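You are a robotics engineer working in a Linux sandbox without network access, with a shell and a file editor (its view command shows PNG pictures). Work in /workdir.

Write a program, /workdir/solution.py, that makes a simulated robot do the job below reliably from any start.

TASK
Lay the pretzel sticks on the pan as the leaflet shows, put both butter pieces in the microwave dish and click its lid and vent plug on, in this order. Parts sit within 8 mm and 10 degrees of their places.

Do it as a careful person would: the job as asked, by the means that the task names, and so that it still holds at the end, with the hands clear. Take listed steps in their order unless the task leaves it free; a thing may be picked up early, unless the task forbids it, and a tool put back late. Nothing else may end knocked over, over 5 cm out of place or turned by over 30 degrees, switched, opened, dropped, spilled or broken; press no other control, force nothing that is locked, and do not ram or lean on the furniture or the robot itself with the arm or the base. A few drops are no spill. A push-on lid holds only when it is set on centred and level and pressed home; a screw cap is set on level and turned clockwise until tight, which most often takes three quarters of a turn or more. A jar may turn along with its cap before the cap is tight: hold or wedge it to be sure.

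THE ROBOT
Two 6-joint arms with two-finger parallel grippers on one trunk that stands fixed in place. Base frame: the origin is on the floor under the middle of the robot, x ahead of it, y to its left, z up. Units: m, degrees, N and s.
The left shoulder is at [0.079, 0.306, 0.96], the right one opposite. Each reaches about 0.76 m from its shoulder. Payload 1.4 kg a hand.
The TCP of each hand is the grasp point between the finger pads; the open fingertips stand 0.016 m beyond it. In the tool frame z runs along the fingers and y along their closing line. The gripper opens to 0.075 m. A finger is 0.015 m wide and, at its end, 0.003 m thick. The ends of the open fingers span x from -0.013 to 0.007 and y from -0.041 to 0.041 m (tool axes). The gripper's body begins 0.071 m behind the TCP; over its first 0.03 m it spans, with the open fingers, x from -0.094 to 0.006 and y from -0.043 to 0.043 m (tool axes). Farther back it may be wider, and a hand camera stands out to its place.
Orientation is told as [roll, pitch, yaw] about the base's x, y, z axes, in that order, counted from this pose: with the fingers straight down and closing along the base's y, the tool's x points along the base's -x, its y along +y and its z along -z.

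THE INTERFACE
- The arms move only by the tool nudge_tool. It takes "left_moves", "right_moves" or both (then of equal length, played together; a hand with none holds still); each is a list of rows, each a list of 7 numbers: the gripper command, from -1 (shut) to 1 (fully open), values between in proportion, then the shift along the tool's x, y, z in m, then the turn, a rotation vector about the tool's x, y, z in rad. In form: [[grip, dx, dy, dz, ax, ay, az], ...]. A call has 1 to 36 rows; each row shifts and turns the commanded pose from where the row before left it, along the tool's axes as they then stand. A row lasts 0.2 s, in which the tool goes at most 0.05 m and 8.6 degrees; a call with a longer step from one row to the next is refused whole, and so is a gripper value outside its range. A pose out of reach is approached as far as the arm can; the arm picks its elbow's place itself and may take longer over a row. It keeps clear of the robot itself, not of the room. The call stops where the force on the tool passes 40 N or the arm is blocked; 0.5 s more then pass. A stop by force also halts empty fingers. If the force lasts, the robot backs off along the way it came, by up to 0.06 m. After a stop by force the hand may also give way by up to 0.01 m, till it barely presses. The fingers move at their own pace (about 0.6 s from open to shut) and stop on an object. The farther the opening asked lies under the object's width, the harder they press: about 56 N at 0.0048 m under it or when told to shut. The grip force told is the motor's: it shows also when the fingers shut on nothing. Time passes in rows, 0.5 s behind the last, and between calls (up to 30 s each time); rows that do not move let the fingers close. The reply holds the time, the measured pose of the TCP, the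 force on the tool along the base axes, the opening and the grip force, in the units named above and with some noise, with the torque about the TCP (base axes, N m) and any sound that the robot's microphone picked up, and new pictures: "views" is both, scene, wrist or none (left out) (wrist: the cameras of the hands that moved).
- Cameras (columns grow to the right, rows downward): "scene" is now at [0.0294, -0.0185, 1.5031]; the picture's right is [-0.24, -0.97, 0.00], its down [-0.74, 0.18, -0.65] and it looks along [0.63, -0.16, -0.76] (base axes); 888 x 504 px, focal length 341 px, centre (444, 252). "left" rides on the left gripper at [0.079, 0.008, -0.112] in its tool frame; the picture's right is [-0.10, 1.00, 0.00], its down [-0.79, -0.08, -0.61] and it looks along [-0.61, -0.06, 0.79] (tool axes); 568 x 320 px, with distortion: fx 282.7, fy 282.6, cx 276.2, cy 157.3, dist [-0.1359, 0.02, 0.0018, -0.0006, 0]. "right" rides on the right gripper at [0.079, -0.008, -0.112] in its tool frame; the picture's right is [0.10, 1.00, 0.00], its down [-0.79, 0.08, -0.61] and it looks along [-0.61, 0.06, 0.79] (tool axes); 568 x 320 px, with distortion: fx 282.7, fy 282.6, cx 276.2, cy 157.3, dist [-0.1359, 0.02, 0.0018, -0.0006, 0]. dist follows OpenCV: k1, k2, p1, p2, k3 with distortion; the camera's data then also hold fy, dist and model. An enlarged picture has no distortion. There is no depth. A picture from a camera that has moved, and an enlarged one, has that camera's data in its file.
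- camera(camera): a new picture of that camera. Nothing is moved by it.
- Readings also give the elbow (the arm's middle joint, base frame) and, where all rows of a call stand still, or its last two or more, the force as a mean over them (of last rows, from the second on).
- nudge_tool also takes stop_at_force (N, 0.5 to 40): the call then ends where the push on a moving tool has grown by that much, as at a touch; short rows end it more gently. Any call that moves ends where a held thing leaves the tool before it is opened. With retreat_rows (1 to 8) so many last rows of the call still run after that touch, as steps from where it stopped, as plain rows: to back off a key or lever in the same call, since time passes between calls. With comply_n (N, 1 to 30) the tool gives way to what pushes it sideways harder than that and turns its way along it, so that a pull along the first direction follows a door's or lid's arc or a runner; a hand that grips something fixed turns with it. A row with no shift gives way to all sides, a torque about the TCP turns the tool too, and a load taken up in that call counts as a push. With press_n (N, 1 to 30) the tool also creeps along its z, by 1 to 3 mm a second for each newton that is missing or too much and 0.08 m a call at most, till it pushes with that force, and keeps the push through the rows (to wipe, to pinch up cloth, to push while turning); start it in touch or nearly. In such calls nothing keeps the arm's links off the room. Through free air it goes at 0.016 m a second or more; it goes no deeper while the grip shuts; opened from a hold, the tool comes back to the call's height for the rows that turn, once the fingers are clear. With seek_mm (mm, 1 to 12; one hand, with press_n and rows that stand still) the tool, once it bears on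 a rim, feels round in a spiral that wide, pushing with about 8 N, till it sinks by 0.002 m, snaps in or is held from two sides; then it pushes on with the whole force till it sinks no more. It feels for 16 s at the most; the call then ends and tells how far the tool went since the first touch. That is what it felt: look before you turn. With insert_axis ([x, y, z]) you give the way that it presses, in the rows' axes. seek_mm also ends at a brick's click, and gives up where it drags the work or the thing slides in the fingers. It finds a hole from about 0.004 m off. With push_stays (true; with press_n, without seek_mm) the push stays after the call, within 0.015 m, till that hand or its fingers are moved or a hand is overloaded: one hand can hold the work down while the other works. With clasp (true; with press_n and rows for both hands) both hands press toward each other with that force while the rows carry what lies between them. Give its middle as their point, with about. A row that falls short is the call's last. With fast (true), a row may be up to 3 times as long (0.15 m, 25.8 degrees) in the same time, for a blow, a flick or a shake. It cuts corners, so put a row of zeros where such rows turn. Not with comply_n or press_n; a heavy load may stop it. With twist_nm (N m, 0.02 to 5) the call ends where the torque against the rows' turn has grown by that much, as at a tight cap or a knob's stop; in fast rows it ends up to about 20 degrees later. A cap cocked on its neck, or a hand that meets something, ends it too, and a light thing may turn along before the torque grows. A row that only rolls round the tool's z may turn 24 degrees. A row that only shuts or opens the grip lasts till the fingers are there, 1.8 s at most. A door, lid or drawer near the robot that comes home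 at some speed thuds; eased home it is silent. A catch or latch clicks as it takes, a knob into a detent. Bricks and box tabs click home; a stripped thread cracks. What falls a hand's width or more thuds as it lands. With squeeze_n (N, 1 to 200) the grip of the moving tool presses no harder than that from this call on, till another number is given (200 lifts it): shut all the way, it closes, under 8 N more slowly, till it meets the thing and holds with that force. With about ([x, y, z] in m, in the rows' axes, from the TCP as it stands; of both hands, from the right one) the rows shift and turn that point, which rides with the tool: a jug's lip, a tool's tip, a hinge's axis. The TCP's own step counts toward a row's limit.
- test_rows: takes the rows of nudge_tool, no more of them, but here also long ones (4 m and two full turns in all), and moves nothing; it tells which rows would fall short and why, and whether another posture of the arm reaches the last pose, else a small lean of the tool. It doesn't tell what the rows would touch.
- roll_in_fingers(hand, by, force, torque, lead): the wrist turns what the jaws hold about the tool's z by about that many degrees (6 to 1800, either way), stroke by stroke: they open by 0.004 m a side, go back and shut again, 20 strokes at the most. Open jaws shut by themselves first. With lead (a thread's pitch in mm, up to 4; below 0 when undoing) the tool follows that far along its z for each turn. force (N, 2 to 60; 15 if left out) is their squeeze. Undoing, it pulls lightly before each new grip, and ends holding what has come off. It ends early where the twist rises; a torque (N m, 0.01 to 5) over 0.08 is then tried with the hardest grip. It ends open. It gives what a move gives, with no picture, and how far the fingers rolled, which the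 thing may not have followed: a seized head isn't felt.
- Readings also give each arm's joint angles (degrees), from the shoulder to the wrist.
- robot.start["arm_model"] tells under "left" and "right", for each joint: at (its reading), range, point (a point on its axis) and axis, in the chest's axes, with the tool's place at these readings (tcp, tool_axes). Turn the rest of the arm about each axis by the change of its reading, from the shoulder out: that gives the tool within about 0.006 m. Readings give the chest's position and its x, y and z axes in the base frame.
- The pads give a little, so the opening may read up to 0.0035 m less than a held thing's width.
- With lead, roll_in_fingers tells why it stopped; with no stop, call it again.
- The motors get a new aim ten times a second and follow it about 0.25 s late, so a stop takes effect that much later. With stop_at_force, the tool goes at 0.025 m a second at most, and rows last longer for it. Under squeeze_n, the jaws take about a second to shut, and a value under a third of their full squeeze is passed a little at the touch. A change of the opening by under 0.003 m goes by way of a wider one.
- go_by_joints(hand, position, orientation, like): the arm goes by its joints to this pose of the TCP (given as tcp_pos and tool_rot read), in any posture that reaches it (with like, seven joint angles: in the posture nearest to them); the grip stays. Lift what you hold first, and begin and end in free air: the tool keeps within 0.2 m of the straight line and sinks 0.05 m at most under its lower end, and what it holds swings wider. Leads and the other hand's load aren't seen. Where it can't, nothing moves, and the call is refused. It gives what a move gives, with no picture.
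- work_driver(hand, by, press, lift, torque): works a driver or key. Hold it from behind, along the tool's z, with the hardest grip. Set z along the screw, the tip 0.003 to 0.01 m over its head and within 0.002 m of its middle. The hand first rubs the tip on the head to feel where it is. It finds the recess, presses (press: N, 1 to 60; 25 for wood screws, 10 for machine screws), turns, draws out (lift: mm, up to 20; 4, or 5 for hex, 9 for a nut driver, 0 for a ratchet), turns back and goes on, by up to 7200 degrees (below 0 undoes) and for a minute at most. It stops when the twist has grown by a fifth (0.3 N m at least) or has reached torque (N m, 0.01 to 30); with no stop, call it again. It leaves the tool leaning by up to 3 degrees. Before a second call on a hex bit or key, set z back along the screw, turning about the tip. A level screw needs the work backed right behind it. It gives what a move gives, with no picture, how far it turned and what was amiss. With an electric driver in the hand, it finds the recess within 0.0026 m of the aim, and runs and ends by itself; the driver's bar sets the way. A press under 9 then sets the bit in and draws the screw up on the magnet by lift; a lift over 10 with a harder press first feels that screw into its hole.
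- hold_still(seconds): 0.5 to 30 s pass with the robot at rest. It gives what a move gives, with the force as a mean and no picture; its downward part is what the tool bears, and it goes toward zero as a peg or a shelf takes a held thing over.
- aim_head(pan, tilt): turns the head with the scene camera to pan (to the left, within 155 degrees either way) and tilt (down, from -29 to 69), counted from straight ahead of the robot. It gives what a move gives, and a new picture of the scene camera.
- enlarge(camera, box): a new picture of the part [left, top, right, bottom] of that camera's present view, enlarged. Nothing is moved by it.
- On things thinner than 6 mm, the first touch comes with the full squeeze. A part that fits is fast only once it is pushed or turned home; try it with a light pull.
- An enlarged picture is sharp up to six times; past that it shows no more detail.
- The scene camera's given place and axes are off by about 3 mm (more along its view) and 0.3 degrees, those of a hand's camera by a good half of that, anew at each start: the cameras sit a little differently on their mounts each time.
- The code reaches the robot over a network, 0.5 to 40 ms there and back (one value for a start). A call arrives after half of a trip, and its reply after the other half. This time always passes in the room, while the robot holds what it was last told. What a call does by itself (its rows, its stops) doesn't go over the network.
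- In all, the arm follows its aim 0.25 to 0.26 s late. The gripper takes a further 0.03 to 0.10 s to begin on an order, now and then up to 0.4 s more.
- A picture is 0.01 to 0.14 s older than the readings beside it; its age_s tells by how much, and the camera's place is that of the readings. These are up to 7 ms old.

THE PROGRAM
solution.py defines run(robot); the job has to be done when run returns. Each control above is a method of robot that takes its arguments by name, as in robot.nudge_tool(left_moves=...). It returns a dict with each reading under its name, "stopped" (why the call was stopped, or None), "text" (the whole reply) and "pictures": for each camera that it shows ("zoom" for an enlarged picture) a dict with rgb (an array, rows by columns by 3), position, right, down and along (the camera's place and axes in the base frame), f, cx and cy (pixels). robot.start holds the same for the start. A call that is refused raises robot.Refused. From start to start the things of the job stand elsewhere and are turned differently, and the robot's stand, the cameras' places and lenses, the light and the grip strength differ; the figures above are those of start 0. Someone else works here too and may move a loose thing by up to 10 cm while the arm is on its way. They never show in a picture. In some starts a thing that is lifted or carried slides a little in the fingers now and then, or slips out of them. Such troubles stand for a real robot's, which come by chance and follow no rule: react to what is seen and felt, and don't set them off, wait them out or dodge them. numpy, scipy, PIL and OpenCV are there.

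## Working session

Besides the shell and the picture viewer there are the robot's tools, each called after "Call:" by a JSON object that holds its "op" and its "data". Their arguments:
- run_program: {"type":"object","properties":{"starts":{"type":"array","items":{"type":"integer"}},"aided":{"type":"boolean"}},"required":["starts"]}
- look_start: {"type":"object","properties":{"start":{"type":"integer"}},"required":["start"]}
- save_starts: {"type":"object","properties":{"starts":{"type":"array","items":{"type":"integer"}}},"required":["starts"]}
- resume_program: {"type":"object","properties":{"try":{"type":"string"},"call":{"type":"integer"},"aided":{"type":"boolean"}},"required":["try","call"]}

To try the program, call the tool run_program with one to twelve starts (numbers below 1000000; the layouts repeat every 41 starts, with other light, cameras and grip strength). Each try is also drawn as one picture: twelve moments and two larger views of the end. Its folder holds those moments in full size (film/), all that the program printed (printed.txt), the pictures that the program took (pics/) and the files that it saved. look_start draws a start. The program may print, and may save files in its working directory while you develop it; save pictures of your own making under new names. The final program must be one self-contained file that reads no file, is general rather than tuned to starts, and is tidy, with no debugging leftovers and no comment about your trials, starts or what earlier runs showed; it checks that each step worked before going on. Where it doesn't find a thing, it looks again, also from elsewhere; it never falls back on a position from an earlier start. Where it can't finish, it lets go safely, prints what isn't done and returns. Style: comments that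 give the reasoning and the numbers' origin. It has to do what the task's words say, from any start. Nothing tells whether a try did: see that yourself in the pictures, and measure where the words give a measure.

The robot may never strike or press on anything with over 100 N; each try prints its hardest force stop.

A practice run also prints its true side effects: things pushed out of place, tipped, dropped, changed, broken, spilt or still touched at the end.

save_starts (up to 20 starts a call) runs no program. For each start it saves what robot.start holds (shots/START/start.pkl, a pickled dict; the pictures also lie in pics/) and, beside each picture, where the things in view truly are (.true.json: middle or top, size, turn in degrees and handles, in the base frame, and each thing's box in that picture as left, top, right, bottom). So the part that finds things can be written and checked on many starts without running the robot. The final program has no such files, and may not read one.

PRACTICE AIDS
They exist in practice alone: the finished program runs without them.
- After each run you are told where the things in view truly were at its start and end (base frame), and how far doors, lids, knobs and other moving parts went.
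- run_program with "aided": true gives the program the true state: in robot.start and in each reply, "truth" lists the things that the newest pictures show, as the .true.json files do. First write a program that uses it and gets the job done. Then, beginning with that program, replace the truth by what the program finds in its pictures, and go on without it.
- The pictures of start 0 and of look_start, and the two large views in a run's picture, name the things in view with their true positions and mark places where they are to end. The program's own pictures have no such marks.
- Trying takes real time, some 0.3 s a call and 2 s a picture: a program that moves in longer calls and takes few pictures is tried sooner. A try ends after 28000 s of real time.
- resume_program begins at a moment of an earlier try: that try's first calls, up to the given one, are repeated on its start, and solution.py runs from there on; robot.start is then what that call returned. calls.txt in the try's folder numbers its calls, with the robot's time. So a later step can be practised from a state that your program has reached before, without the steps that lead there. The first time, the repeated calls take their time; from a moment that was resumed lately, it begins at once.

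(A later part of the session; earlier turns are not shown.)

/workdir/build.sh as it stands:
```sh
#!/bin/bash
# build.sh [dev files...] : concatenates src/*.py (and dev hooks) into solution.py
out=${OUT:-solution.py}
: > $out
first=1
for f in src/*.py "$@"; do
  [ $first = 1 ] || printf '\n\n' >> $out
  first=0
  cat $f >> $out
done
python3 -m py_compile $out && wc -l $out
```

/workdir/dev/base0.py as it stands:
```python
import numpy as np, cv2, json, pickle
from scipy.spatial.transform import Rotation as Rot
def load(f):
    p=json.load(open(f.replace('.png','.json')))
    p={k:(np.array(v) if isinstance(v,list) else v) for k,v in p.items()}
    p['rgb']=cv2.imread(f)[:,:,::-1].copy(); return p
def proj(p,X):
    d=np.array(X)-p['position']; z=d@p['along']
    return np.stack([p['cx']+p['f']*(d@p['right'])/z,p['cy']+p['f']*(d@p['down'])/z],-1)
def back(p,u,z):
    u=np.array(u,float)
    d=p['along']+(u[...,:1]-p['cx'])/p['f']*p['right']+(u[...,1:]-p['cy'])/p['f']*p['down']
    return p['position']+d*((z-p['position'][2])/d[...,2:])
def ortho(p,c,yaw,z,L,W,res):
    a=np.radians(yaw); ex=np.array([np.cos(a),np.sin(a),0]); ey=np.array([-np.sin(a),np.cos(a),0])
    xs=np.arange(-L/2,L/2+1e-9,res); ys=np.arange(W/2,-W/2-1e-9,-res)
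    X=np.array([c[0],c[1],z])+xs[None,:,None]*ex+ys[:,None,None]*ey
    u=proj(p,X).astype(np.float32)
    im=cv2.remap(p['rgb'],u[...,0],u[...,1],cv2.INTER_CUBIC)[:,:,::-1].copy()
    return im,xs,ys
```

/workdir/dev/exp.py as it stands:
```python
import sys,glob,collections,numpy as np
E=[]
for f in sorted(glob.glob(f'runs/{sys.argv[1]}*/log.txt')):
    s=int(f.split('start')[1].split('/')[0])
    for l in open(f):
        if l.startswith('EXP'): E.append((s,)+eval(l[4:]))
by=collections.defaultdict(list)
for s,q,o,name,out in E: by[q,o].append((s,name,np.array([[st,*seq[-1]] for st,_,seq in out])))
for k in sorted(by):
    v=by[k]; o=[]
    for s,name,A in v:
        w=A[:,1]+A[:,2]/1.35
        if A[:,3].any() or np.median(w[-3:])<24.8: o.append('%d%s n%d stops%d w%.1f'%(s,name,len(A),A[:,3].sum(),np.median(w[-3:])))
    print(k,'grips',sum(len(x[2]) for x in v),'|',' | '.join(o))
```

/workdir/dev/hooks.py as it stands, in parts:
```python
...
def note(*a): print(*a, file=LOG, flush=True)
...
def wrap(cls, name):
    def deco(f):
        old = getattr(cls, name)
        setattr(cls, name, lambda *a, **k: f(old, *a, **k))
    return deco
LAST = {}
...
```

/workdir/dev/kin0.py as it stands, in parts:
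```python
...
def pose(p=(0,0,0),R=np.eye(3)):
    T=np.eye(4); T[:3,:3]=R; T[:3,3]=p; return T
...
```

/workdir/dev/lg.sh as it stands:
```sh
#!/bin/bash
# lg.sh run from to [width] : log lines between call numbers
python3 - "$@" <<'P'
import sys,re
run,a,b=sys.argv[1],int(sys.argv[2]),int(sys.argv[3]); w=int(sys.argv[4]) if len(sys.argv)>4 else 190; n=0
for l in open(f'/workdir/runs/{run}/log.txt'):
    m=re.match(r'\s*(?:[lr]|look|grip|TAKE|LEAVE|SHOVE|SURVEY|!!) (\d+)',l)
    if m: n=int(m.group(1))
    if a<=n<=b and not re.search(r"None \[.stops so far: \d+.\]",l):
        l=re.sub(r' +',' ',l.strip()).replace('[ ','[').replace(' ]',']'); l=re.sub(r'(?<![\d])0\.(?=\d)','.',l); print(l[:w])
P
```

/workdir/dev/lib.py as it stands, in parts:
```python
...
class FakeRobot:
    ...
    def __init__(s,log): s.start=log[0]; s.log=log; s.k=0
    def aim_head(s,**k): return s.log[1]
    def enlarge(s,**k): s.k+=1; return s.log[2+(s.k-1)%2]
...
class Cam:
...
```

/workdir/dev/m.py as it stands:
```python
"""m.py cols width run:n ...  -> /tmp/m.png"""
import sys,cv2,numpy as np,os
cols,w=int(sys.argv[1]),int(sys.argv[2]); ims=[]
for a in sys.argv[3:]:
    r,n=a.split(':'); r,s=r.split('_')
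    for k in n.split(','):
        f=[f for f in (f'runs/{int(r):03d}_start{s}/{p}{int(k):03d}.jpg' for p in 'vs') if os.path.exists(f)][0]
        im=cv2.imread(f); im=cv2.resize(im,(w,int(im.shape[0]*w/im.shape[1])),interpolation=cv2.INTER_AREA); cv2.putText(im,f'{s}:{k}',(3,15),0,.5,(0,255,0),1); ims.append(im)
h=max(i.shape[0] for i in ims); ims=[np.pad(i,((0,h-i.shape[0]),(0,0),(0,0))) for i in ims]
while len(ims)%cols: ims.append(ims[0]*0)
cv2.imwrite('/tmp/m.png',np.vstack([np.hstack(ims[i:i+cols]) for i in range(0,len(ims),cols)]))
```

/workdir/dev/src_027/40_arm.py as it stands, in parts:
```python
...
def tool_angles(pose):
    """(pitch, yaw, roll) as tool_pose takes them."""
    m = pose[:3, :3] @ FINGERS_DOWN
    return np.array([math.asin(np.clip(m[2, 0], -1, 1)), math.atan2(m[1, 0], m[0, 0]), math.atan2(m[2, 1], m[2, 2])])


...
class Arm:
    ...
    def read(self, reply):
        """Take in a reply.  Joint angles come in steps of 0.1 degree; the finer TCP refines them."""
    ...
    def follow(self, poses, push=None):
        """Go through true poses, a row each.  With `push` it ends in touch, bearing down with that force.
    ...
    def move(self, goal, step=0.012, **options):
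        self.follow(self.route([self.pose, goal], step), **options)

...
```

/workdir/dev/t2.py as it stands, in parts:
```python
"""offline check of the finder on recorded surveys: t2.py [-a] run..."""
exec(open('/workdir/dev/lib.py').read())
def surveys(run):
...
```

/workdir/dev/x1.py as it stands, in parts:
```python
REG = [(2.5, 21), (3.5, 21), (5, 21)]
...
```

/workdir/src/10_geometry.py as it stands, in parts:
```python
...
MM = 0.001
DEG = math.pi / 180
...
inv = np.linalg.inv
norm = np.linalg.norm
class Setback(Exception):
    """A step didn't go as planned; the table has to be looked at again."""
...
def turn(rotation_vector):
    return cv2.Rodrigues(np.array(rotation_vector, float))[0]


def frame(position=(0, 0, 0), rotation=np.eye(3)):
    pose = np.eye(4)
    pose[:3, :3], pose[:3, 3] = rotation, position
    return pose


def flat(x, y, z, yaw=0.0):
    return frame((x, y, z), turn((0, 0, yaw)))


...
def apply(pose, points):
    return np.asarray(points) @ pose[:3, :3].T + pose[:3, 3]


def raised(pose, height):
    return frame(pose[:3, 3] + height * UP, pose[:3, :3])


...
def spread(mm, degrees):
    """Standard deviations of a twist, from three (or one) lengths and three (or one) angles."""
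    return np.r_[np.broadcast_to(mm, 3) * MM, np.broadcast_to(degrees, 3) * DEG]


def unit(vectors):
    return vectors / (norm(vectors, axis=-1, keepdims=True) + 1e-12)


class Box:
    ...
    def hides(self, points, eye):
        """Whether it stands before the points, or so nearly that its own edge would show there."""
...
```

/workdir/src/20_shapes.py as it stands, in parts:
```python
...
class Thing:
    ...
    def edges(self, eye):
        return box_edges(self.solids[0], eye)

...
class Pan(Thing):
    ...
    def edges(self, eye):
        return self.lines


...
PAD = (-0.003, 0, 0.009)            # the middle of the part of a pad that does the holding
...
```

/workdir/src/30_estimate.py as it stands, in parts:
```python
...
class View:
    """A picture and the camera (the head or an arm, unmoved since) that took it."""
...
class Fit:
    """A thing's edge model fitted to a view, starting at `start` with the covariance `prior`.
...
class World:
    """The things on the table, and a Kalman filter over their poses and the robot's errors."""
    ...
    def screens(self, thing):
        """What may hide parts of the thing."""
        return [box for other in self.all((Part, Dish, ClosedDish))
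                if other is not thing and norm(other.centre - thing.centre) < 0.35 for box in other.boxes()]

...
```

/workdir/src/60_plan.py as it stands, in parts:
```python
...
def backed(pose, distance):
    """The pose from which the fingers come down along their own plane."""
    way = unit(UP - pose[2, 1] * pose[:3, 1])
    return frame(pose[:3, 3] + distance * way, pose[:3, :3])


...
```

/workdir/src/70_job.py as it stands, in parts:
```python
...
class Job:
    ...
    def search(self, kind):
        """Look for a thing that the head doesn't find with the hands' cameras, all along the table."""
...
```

```bash
cd /workdir; cat > dev/dent.py <<'E'
"""dent.py run : when the sticks' sizes change"""
import pickle,sys
for run in sys.argv[1:]:
    R,V=pickle.load(open(f'runs/{run}/rec.pkl','rb')); seen=set()
    for n,name,k,rep in R:
        for t in rep.get('truth',[]):
            if 'pretzel' in t['name'] and t['tilt']<3:
                key=tuple(t['size'])
                if key not in seen: seen.add(key); print(run,n,t['name'],t['centre'],t['size'])
E
python3 dev/dent.py 029_start107 029_start97; dev/lg.sh 029_start107 86 102 150;  dev/lg.sh 029_start97 262 275 150
```

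```text
029_start107 1 salted pretzel stick [0.423, 0.441, 0.751] [0.145, 0.027, 0.023]
029_start97 1 salted pretzel stick [0.581, 0.328, 0.751] [0.145, 0.027, 0.023]
l 86 n22 (.200 .500 .980 p10 y25 r0) miss [1.6 -.2 -1.9 -.1 .2 -.3] F [-1.3 -1.9 -1.6] gap 31.8
SURVEY 88 15
TAKE 88 salted stick (.435 .398 .751 y0 t0) left cost 8.1 grasp (-.004 .000 .010 p10 y0 r0) to pan (.041 .000 .015 y90 t0) t=388
l 89 n11 (.391 .398 .805 p10 y0 r-0) miss [-1.1 .9 1.8 -.2 -0. .3] F [-2.5 .8 .8] gap 75.0
look 90 d [.2 -.2 1.1 0. -.1 0.] | DB 69/.92/1.0, xSS 35/.38/4.2, RS 63/.46/4.0, xRS 63/.33/.7, SS 76/.22/4.5
l 91 n4 (.430 .397 .786 p10 y-0 r-0) miss [-.6 .9 .7 .3 .2 .3] F [-5.5 -1.5 1.3] gap 51.0
look 92 d [-0. .4 .4 .1 -0. -0.] | DB 43/.87/1.0, SS 64/.20/3.4, xRS 64/.39/.8, xRS 41/.30/.6
l 93 n1 (.430 .397 .783 p10 y-0 r-0) miss [.9 .4 .4 -0. -.4 -.2] F [-.3 -.7 .9] gap 45.0
l 94 n4 (.430 .397 .760 p10 y-0 r-0) miss [.8 1.4 15.9 .6 -.2 0.] F [-2.3 -.1 9.2] gap 45.0
l 95 n4 (.430 .397 .760 p10 y-0 r-0) miss [.9 2.6 13.6 1. -.1 .1] F [-2.4 -.4 11.4] gap 45.0
l 96 n4 (.430 .397 .760 p10 y-0 r-0) miss [1. 2.9 12.8 1.1 -.2 .2] F [-.9 -.9 11.6] gap 45.0
SETBACK the fingers didn't get down beside the salted stick
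l 98 n6 (.431 .399 .823 p10 y-0 r1) miss [0. -.3 -.1 -.2 .1 -0.] F [-.7 -.5 -1.7] gap 45.0
l 99 n11 (.200 .500 .980 p10 y25 r0) miss [3.1 -3.5 2.5 -0. -.9 -.3] F [-.1 -.3 -1.9] gap 45.0
SURVEY 101 15 salted stick (.433 .428 .750 y-2 t0) s.16
TAKE 101 salted stick (.433 .428 .750 y-2 t0) left cost 7.8 grasp (-.005 .000 .010 p15 y0 r0) to pan (.041 .000 .015 y90 t0) t=435
l 102 n10 (.389 .429 .805 p15 y-2 r-0) miss [1.6 -.6 -5.6 -.3 0. 0.] F [-3. -.6 .4] gap 75.0
grip 262 (.02, 2) {'squeeze_n': 2.0} gap 23.6 2.3
r 263 n3 (.440 .232 .773 p39 y76 r-11) miss [-.6 -5.4 -9.4 -1.1 .7 0.] F [1.9 2.6 -2.7] gap 23.6
look 264 d [-0. 0. 0. 0. -0. 0.] | xDB 65/.33/4.0, RS 41/.53/1.2 | held [.4 0. 4.4 0. -.4 .1]
LEAVE 264 rye stick pan (.082 .000 .015 y90 t0) pivot 0
r 265 n25 (.573 -.086 .816 p28 y-2 r-0) miss [-2.2 2. -4.2 -.2 .1 .2] F [-4. -1.7 .5] gap 23.6
look 266 d [-.2 0. -.1 0. 0. .1] | Pan 80/.91/.6, DB 61/.69/1.0, xSS 52/.40/2.2, SS 28/.62/2.6, SS 30/.73/.7, RS 50/.67/3.1, RS 25/.78/.6, RS 44/.68/3
berth c6.3 lean 0 lift 3.0 swing -12
r 267 n3 (.573 -.086 .787 p28 y-2 r-0) miss [-1.6 -1.3 -1.3 -.2 .3 -0.] F [-.6 .5 .4] gap 23.6
look 268 d [-.1 1.2 0. .2 0. .1] | Pan 76/.90/1.7, DB 63/.57/.3, xSS 56/.32/1.7, SS 35/.56/1.0, SS 34/.87/.9, RS 58/.60/1.3, RS 20/.71/.5, RS 42/.61/2
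berth c6.3 lean 0 lift 3.0 swing -12
r 269 n1 (.573 -.086 .784 p28 y-2 r-0) miss [-.7 .3 -.3 .1 0. 0.] F [-3.2 -1.9 .5] gap 23.6
!! 270 stopped in row 9 (right hand): the held thing left the tool; the commanded pose is now the measured one ['stopped in row 9 (right hand): the he
SETBACK the right arm stopped in row 9 (right hand): the held thing left the tool; the commanded pose is now the measured one
r 270 n8 (.573 -.086 .757 p28 y-2 r-0) miss [-.8 .5 -.7 -.1 0. -.1] F [1.1 -.2 .1] gap 19.6 {'push': 0}
grip 272 (.0296,) {} gap 28.9 .1
r 274 n7 (.573 -.085 .816 p28 y-2 r-0) miss [2.6 .7 2.4 .2 -.5 -.1] F [0. -.2 -1.1] gap 29.6
r 275 n20 (.200 -.500 .980 p10 y-25 r0) miss [-.5 -.8 -2.2 0. .2 0.] F [-1.1 1.6 -1.1] gap 29.6
```

```bash
cd /workdir; for r in 021 022 023 024 025 026; do echo "== $r"; python3 dev/exp.py $r 2>/dev/null | cut -c1-170; done; python3 dev/m.py 2 750 29_107:90,92 29_97:268,277
```

```text
== 021
== 022
== 023
== 024
(2, 'band') grips 228 | 10sa n53 stops0 w22.5 | 13sa n55 stops0 w23.1 | 9ry n60 stops0 w24.1
(2, 'change') grips 47 | 10sa n22 stops0 w23.2 | 13ry n25 stops0 w19.5
(2, 'none') grips 94 | 10sa n13 stops0 w22.2 | 18sa n21 stops0 w22.3
(3, 'band') grips 60 | 
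(7.8, 'change') grips 180 | 
(7.8, 'none') grips 218 | 
== 025
(12, 22.5) grips 60 | 10ry n37 stops7 w25.5 | 13ry n9 stops1 w22.5 | 18ry n14 stops3 w22.7
(25, 22.5) grips 61 | 10ry n40 stops2 w25.3 | 13ry n11 stops2 w22.4 | 18ry n10 stops0 w22.8
(200, 21.3) grips 41 | 10ry n8 stops0 w21.2 | 13ry n16 stops1 w21.1 | 18ry n17 stops3 w21.6
(200, 22) grips 50 | 10sa n40 stops3 w22.5 | 13sa n3 stops0 w24.6 | 18sa n7 stops0 w22.2
(200, 22.5) grips 53 | 10sa n37 stops1 w22.5 | 13sa n12 stops0 w22.5 | 18sa n4 stops1 w22.6
(200, 23) grips 53 | 10sa n15 stops0 w23.2 | 13sa n29 stops1 w22.8 | 18sa n9 stops1 w22.8
(200, 23.7) grips 22 | 10sa n9 stops1 w24.1 | 13sa n9 stops1 w23.0 | 18sa n4 stops0 w23.3
(200, 29.3) grips 47 | 13wh n4 stops1 w29.5 | 18wh n3 stops1 w29.3
(200, 30) grips 31 | 13ha n18 stops3 w29.5
== 026
(1.5, 20.3) grips 592 | 0sa n33 stops1 w24.1 | 10ry n8 stops1 w24.0 | 11ry n10 stops0 w23.9 | 13sa n3 stops1 w20.6 | 16ry n48 stops0 w24.5 | 18ry n17 stops1 w23.8 | 9sa n
(1.5, 21) grips 515 | 10ry n48 stops1 w24.2 | 11sa n48 stops1 w25.1 | 16sa n48 stops8 w24.5 | 18ry n27 stops3 w24.1 | 19sa n22 stops2 w24.2 | 9sa n34 stops2 w22.0
(2, 20) grips 446 | 0sa n5 stops1 w20.0 | 11sa n6 stops1 w24.0 | 11ry n30 stops2 w23.6 | 13sa n5 stops0 w23.8 | 13ry n42 stops0 w24.0 | 16ry n48 stops0 w24.4 | 19sa n17 s
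(2.5, 20) grips 416 | 0ry n13 stops1 w23.9 | 11ry n17 stops1 w20.2 | 13ry n27 stops3 w23.7 | 18sa n28 stops6 w23.1 | 18ry n6 stops1 w20.4 | 19ry n48 stops0 w24.6 | 9sa n3
```

View /tmp/m.png

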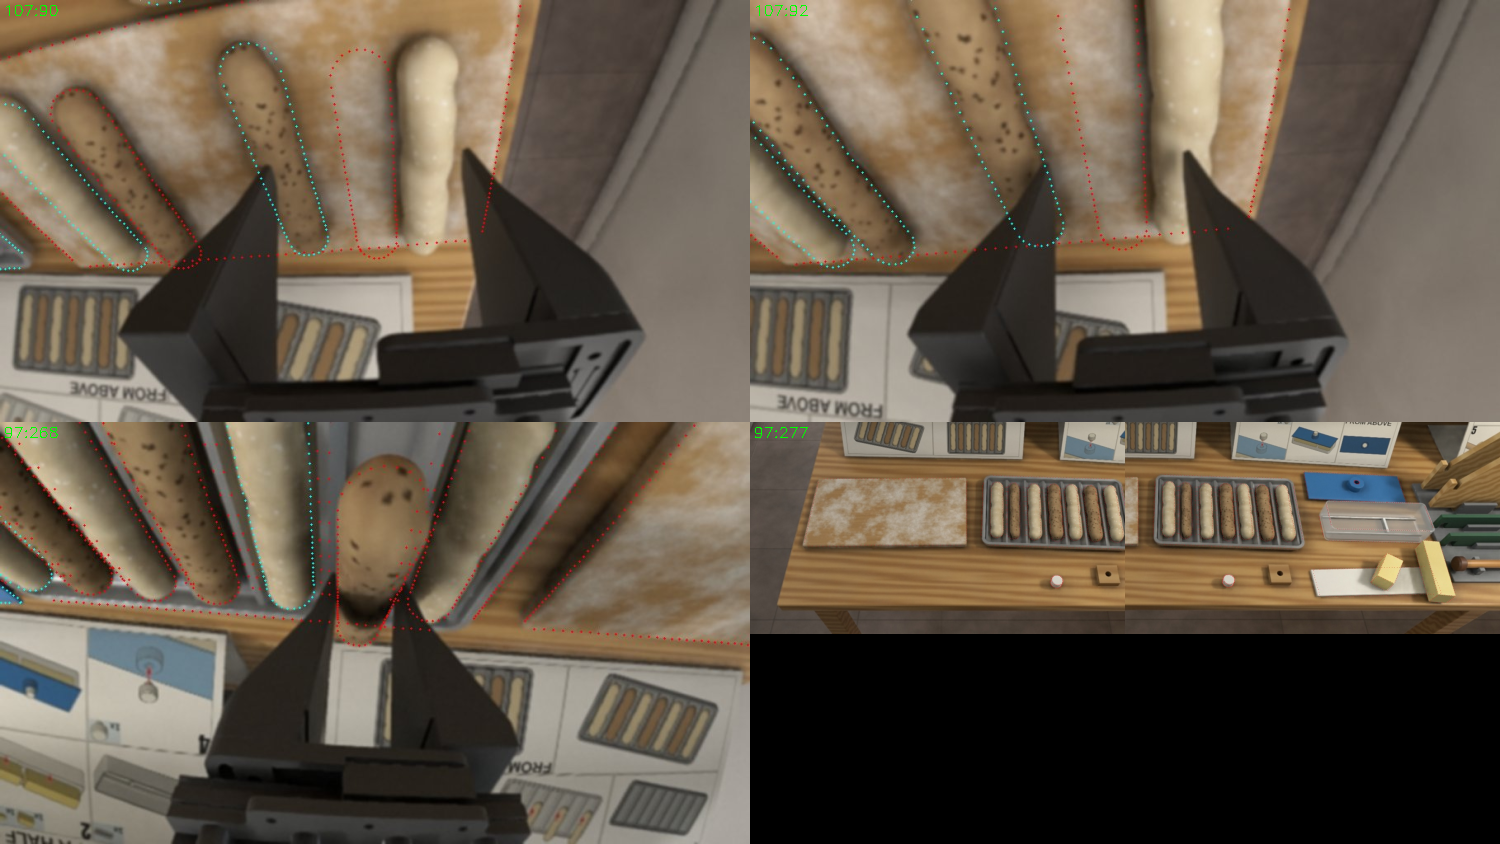

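```bash
cd /workdir; cat > dev/hunt.py <<'E'
import pickle,glob,sys,re,numpy as np
tot=0; piv=0
for d in sorted(sum((glob.glob(f'runs/{r}_*/rec.pkl') for r in sys.argv[1:]),[])):
    R,V=pickle.load(open(d,'rb')); cur=None
    L=open(d.replace('rec.pkl','log.txt')).read().split('\n'); tag={}; sw=0
    for l in L:
        m=re.search(r'berth .*swing (-?\d+)',l)
        if m: sw=int(m[1])
        m=re.match(r'\s+[lr] (\d+) .*push',l)
        if m: tag[int(m[1])]='D%d'%sw
    def close(cur):
        global tot,piv
        g=np.array([x[1] for x in cur['s']]); tot+=1; piv+=any(tag.get(x[0],'D0') not in('D0',) for x in cur['s'])
        if len(g)>1 and np.abs(np.diff(g)).max()>.6 or g[0]<21.3:
            last=None; out=[]
            for n,gap,f,st in cur['s']:
                if last is None or abs(gap-last)>.3 or st: out.append('%s%.1f/%.1f%s'%(tag.get(n,'')+':' if n in tag else '',gap,f,'!'*st))
                else: out.append('.')
                last=gap
            print(d[5:-8].replace('start',''),cur['n'],cur['set'],*out)
    for n,name,k,rep in R:
        if name not in('nudge_tool','hold_still','go_by_joints'): continue
        for a in('left','right'):
            if a+'_moves' in k:
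                o=round((k[a+'_moves'][0][0]+1)*37.5,1)
                if cur and a==cur['a'] and o>22: close(cur); cur=None
                if k.get('squeeze_n',9)<7: cur=dict(a=a,n=n,set=(k['squeeze_n'],o),s=[])
        if cur: cur['s'].append((n,rep[cur['a']+'_finger_gap']*1e3,rep[cur['a']+'_gripper_force'],bool(rep['stopped'])))
print(tot,piv)
E
python3 dev/hunt.py 027 029
```

```text
027_42 137 (1.5, 21.0) 20.3/0.0
027_42 161 (2.0, 20.0) 20.3/0.0
027_42 174 (2.5, 19.0) 23.8/2.0 21.1/17.6 20.7/5.3 . . . . . . D-24:20.3/4.9
027_42 277 (1.5, 21.0) 21.1/0.4
027_42 291 (2.0, 20.0) 20.3/0.2
027_42 311 (2.5, 19.0) 18.3/2.7
027_42 326 (3.0, 18.0) 17.9/0.1! .
027_42 342 (3.0, 18.0) 17.5/0.5
027_42 356 (3.0, 18.0) 18.3/0.1
027_42 372 (3.0, 18.0) 18.3/0.0
027_42 395 (3.0, 18.0) 17.5/0.5
027_42 409 (3.0, 18.0) 17.9/0.3
027_44 40 (1.5, 21.0) 25.2/0.8 21.1/0.0! .
027_48 226 (1.5, 21.0) 22.7/3.5 20.3/0.0! .
027_55 150 (1.5, 21.0) 24.3/1.5 . 21.1/0.0! .
027_55 199 (1.5, 21.0) 25.0/0.9 19.8/0.0! 21.1/0.1
027_55 270 (1.5, 21.0) 24.0/0.1! 21.1/3.4
027_55 285 (1.5, 21.0) 23.7/0.0! 21.4/3.2
027_58 69 (1.5, 21.0) 24.5/1.5 . 20.1/0.0! .
027_58 96 (2.0, 20.0) 20.8/5.0 . . 20.8/4.7! . . . . . . . . . . .
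027_58 131 (1.5, 21.0) 25.1/0.6 . 21.1/0.1! .
027_58 194 (2.0, 20.0) 29.5/1.8 19.2/0.1 .
027_66 43 (1.5, 21.0) 25.2/1.2 . 20.6/0.1! .
029_104 41 (2.0, 20.0) 25.4/0.9 19.5/0.1! .
029_84 102 (2.0, 20.0) 21.1/5.4 . . . . .
029_84 200 (2.0, 20.0) 24.1/1.8 23.3/0.1! 20.2/0.0
029_90 66 (2.0, 20.0) 23.7/2.6 . . . . D-36:20.3/3.8! . . . . . . . . . . . .
029_90 133 (2.0, 20.0) 28.6/5.2 20.5/0.1 .
029_96 112 (2.0, 20.0) 20.3/7.9 . . . . . .
029_96 214 (2.0, 20.0) 21.0/3.8 . . . . .
029_97 262 (2.0, 20.0) 23.6/2.3 . . . . D-12:19.6/0.2! .
211 29
```

```bash
cd /workdir; cat dev/x1.py; tail -qn1 runs/026_*/log.txt | head -3;  tail -qn1 runs/028_*/log.txt | head -3
```

```text
REG = [(2.5, 21), (3.5, 21), (5, 21)]
def raw(s, seq, **k):
    r = s.robot.nudge_tool(**{s.name + '_moves': [[2 * o * MM / FULL_GAP - 1, 0, 0, 0, 0, 0, 0] for o in seq]}, **k); s.read(r)
    if r['stopped']: s.command = None
    return round(s.gap * 1e3, 1), r[s.name + '_gripper_force'], int(bool(r['stopped'])), round(r['clock'] - LAST['t'], 1)
@wrap(Arm, 'grip')
def _(old, s, opening, *a, **k):
    if 'squeeze_n' not in k: return old(s, opening, *a, **k)
    RNG = LAST['rng']; top = s.opening * 1e3; out = []
    q, o = REG[(LAST['i'] + LAST['k']) % len(REG)]; bad = 0
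    for n in range(12):
        LAST['t'] = 0; start = float(RNG.uniform(32, max(top, 33))); LAST['t'] = raw(s, [start])[3]
        seq = [raw(s, [o] * 10, squeeze_n=1.5)]
        if not seq[0][2]: seq += [raw(s, [o] * 3, squeeze_n=q), raw(s, [o] * 5)]
        out.append((round(start, 1), True, seq))
        bad = (bad + 1) * (seq[-1][0] + seq[-1][1] / 1.35 < 24.2)
        if bad > 2: break
    note('EXP', (q, o, LAST['name'], out))
    old(s, top * MM); s.move(backed(s.pose, 0.04))
    raise Setback('exp')
@wrap(Job, 'do')
def _(old, s):
    for arm in s.arms: arm.move(arm.park, 0.045)
    s.head.aim(0, 58); survey(s.world, s.head)
    LAST['rng'] = np.random.default_rng(int(s.world.one(Pan).centre[1] * 1e6) % 100000); LAST['k'] = LAST['rng'].integers(4)
    arm = s.arms[0]; s.calibrate(arm)
    for LAST['i'], p in enumerate(s.world.all(Stick)):
        LAST['name'] = p.name[:2]
        try: s.take(Planner(s.world, p).direct([arm], p.place, None, p.place, RISKY))
        except Exception as e: note(e)
END calls 559 t=2235 cpu 28
END calls 666 t=2480 cpu 28
END calls 489 t=1920 cpu 29
END calls 336 t=961 cpu 28
END calls 288 t=766 cpu 26
END calls 305 t=777 cpu 26
```

```bash
cd /workdir; python3 - <<'E'
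s=open('dev/x1.py').read()
i=s.index("@wrap(Job, 'do')")
open('dev/x2.py','w').write('''REG = [(2, 21), (2, 22), (3, 22), (4.5, 22.5)]
def attempt(s, f):
    try: f(); st = 0
    except Setback: st = 1
    return round(s.gap * 1e3, 1), s.squeeze, st
@wrap(Arm, 'grip')
def _(old, s, opening, *a, **k):
    if 'squeeze_n' not in k: return old(s, opening, *a, **k)
    RNG = LAST['rng']; top = s.opening * 1e3; out = []; home = s.pose
    q, o = REG[(LAST['i'] + LAST['k']) % len(REG)]; bad = 0
    piv = lambda a: home @ frame(PAD, turn((0, a * DEG, 0))) @ frame(-np.array(PAD))
    sign = 1 if tool_angles(piv(5))[0] > tool_angles(home)[0] else -1
    if tool_angles(home)[0] > 22 * DEG: sign = -sign
    for n in range(18):
        if time.time() - T0 > 1900: break
        start = float(RNG.uniform(32, max(top, 33))); attempt(s, lambda: old(s, start * MM, 0.2))
        if s.command is None: attempt(s, lambda: s.move(home))
        seq = [attempt(s, lambda: old(s, o * MM, 1.8, squeeze_n=q))]
        seq += [attempt(s, lambda: s.follow([raised(home, .007), raised(home, .014), raised(home, .007), home] + [piv(sign * a) for a in (4, 8, 12, 16, 10, 4, 0)], push=0))]
        out.append((round(start, 1), True, seq))
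        bad = (bad + 1) * (seq[0][0] + seq[0][1] / 1.35 < 23.5)
        if bad > 2: break
    note('EXP', (q, o, LAST['name'], out))
    old(s, top * MM); s.move(backed(s.pose, 0.04))
    raise Setback('exp')
'''+s[i:])
E
./build.sh dev/hooks.py dev/x2.py
cat > dev/t4.py <<'E'
"""presence measures for sticks: true places vs places beside them"""
exec(open('/workdir/dev/lib.py').read())
import __main__
_m=match_edges; L={}
def match_edges(*a): r=_m(*a); L['w']=r; return r
rng=np.random.default_rng(0); out=[]
for d in sorted(glob.glob('runs/027_*')+glob.glob('runs/029_*'))[int(sys.argv[1])::2]:
    run=d[5:]; R,V=pickle.load(open(d+'/rec.pkl','rb'))
    shots=[r[0] for r in R if r[1] in ('camera','enlarge','aim_head')]
    files=[f for f in sorted(glob.glob(f'{d}/pics/*.png'),key=lambda f:int(os.path.basename(f).split('_')[0])) if '/000_' not in f]
    for v in V:
        if any(h for _,_,h in v['things']) or v['gap']<.04 or not 30<v['n']<330: continue
        T=[globals()[k](p) for k,p,h in v['things']]; tool=v['tool']
        c=[t for t in T if isinstance(t,Stick) and abs(apply(inv(tool),t.centre)[1])<.012 and norm(t.centre-tool[:3,3])<.1]
        if not c: continue
        t=c[0]; truth=[x for x in R[v['n']-1][3]['truth'] if 'pretzel' in x['name']]
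        view=View(load(files[shots.index(v['n'])]),Cam(v)); w=World(); w.things=T
        for k in range(4):
            shift=np.zeros(2) if k==0 else (rng.uniform(-.02,.02),rng.choice((-1,1))*rng.uniform(.022,.04)) if k<3 else (rng.choice((-1,1))*rng.uniform(.025,.06),0)
            start=t.pose@flat(*shift,0)
            if k and any(norm((o.centre-start[:3,3]))<.024 for o in T if isinstance(o,Stick) and o is not t): continue
            f=Fit(view,t,start,np.diag(spread((3.3,3.3,2.5),(2,2,2.2))**2),w.screens(t))
            if f.seen<20: continue
            e=t.edges(apply(inv(f.pose),view.eye)); ok=np.ones(len(e),bool)
            for s in w.screens(t): ok&=~s.hides(apply(f.pose,e[:,:3]),view.eye)
            if ok.sum()!=len(L['w'][1]): continue
            off=min((apply(inv(f.pose),x['centre']) for x in truth),key=norm,default=np.ones(3))
            out.append(dict(run=run,n=v['n'],k=k,kind=type(t).__name__,off=off,out=unit(e[ok,6:9]),pts=e[ok,:3],w=L['w'][1],inv=L['w'][2],q=f.quality,sur=f.surprise))
pickle.dump(out,open(f'/tmp/t4_{sys.argv[1]}.pkl','wb'))
E
(python3 dev/t4.py 0 > /tmp/t4_0.log 2>&1 &) ; (python3 dev/t4.py 1 > /tmp/t4_1.log 2>&1 &); sleep 20; cat /tmp/t4_*.log
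```

```text
2395 solution.py
```

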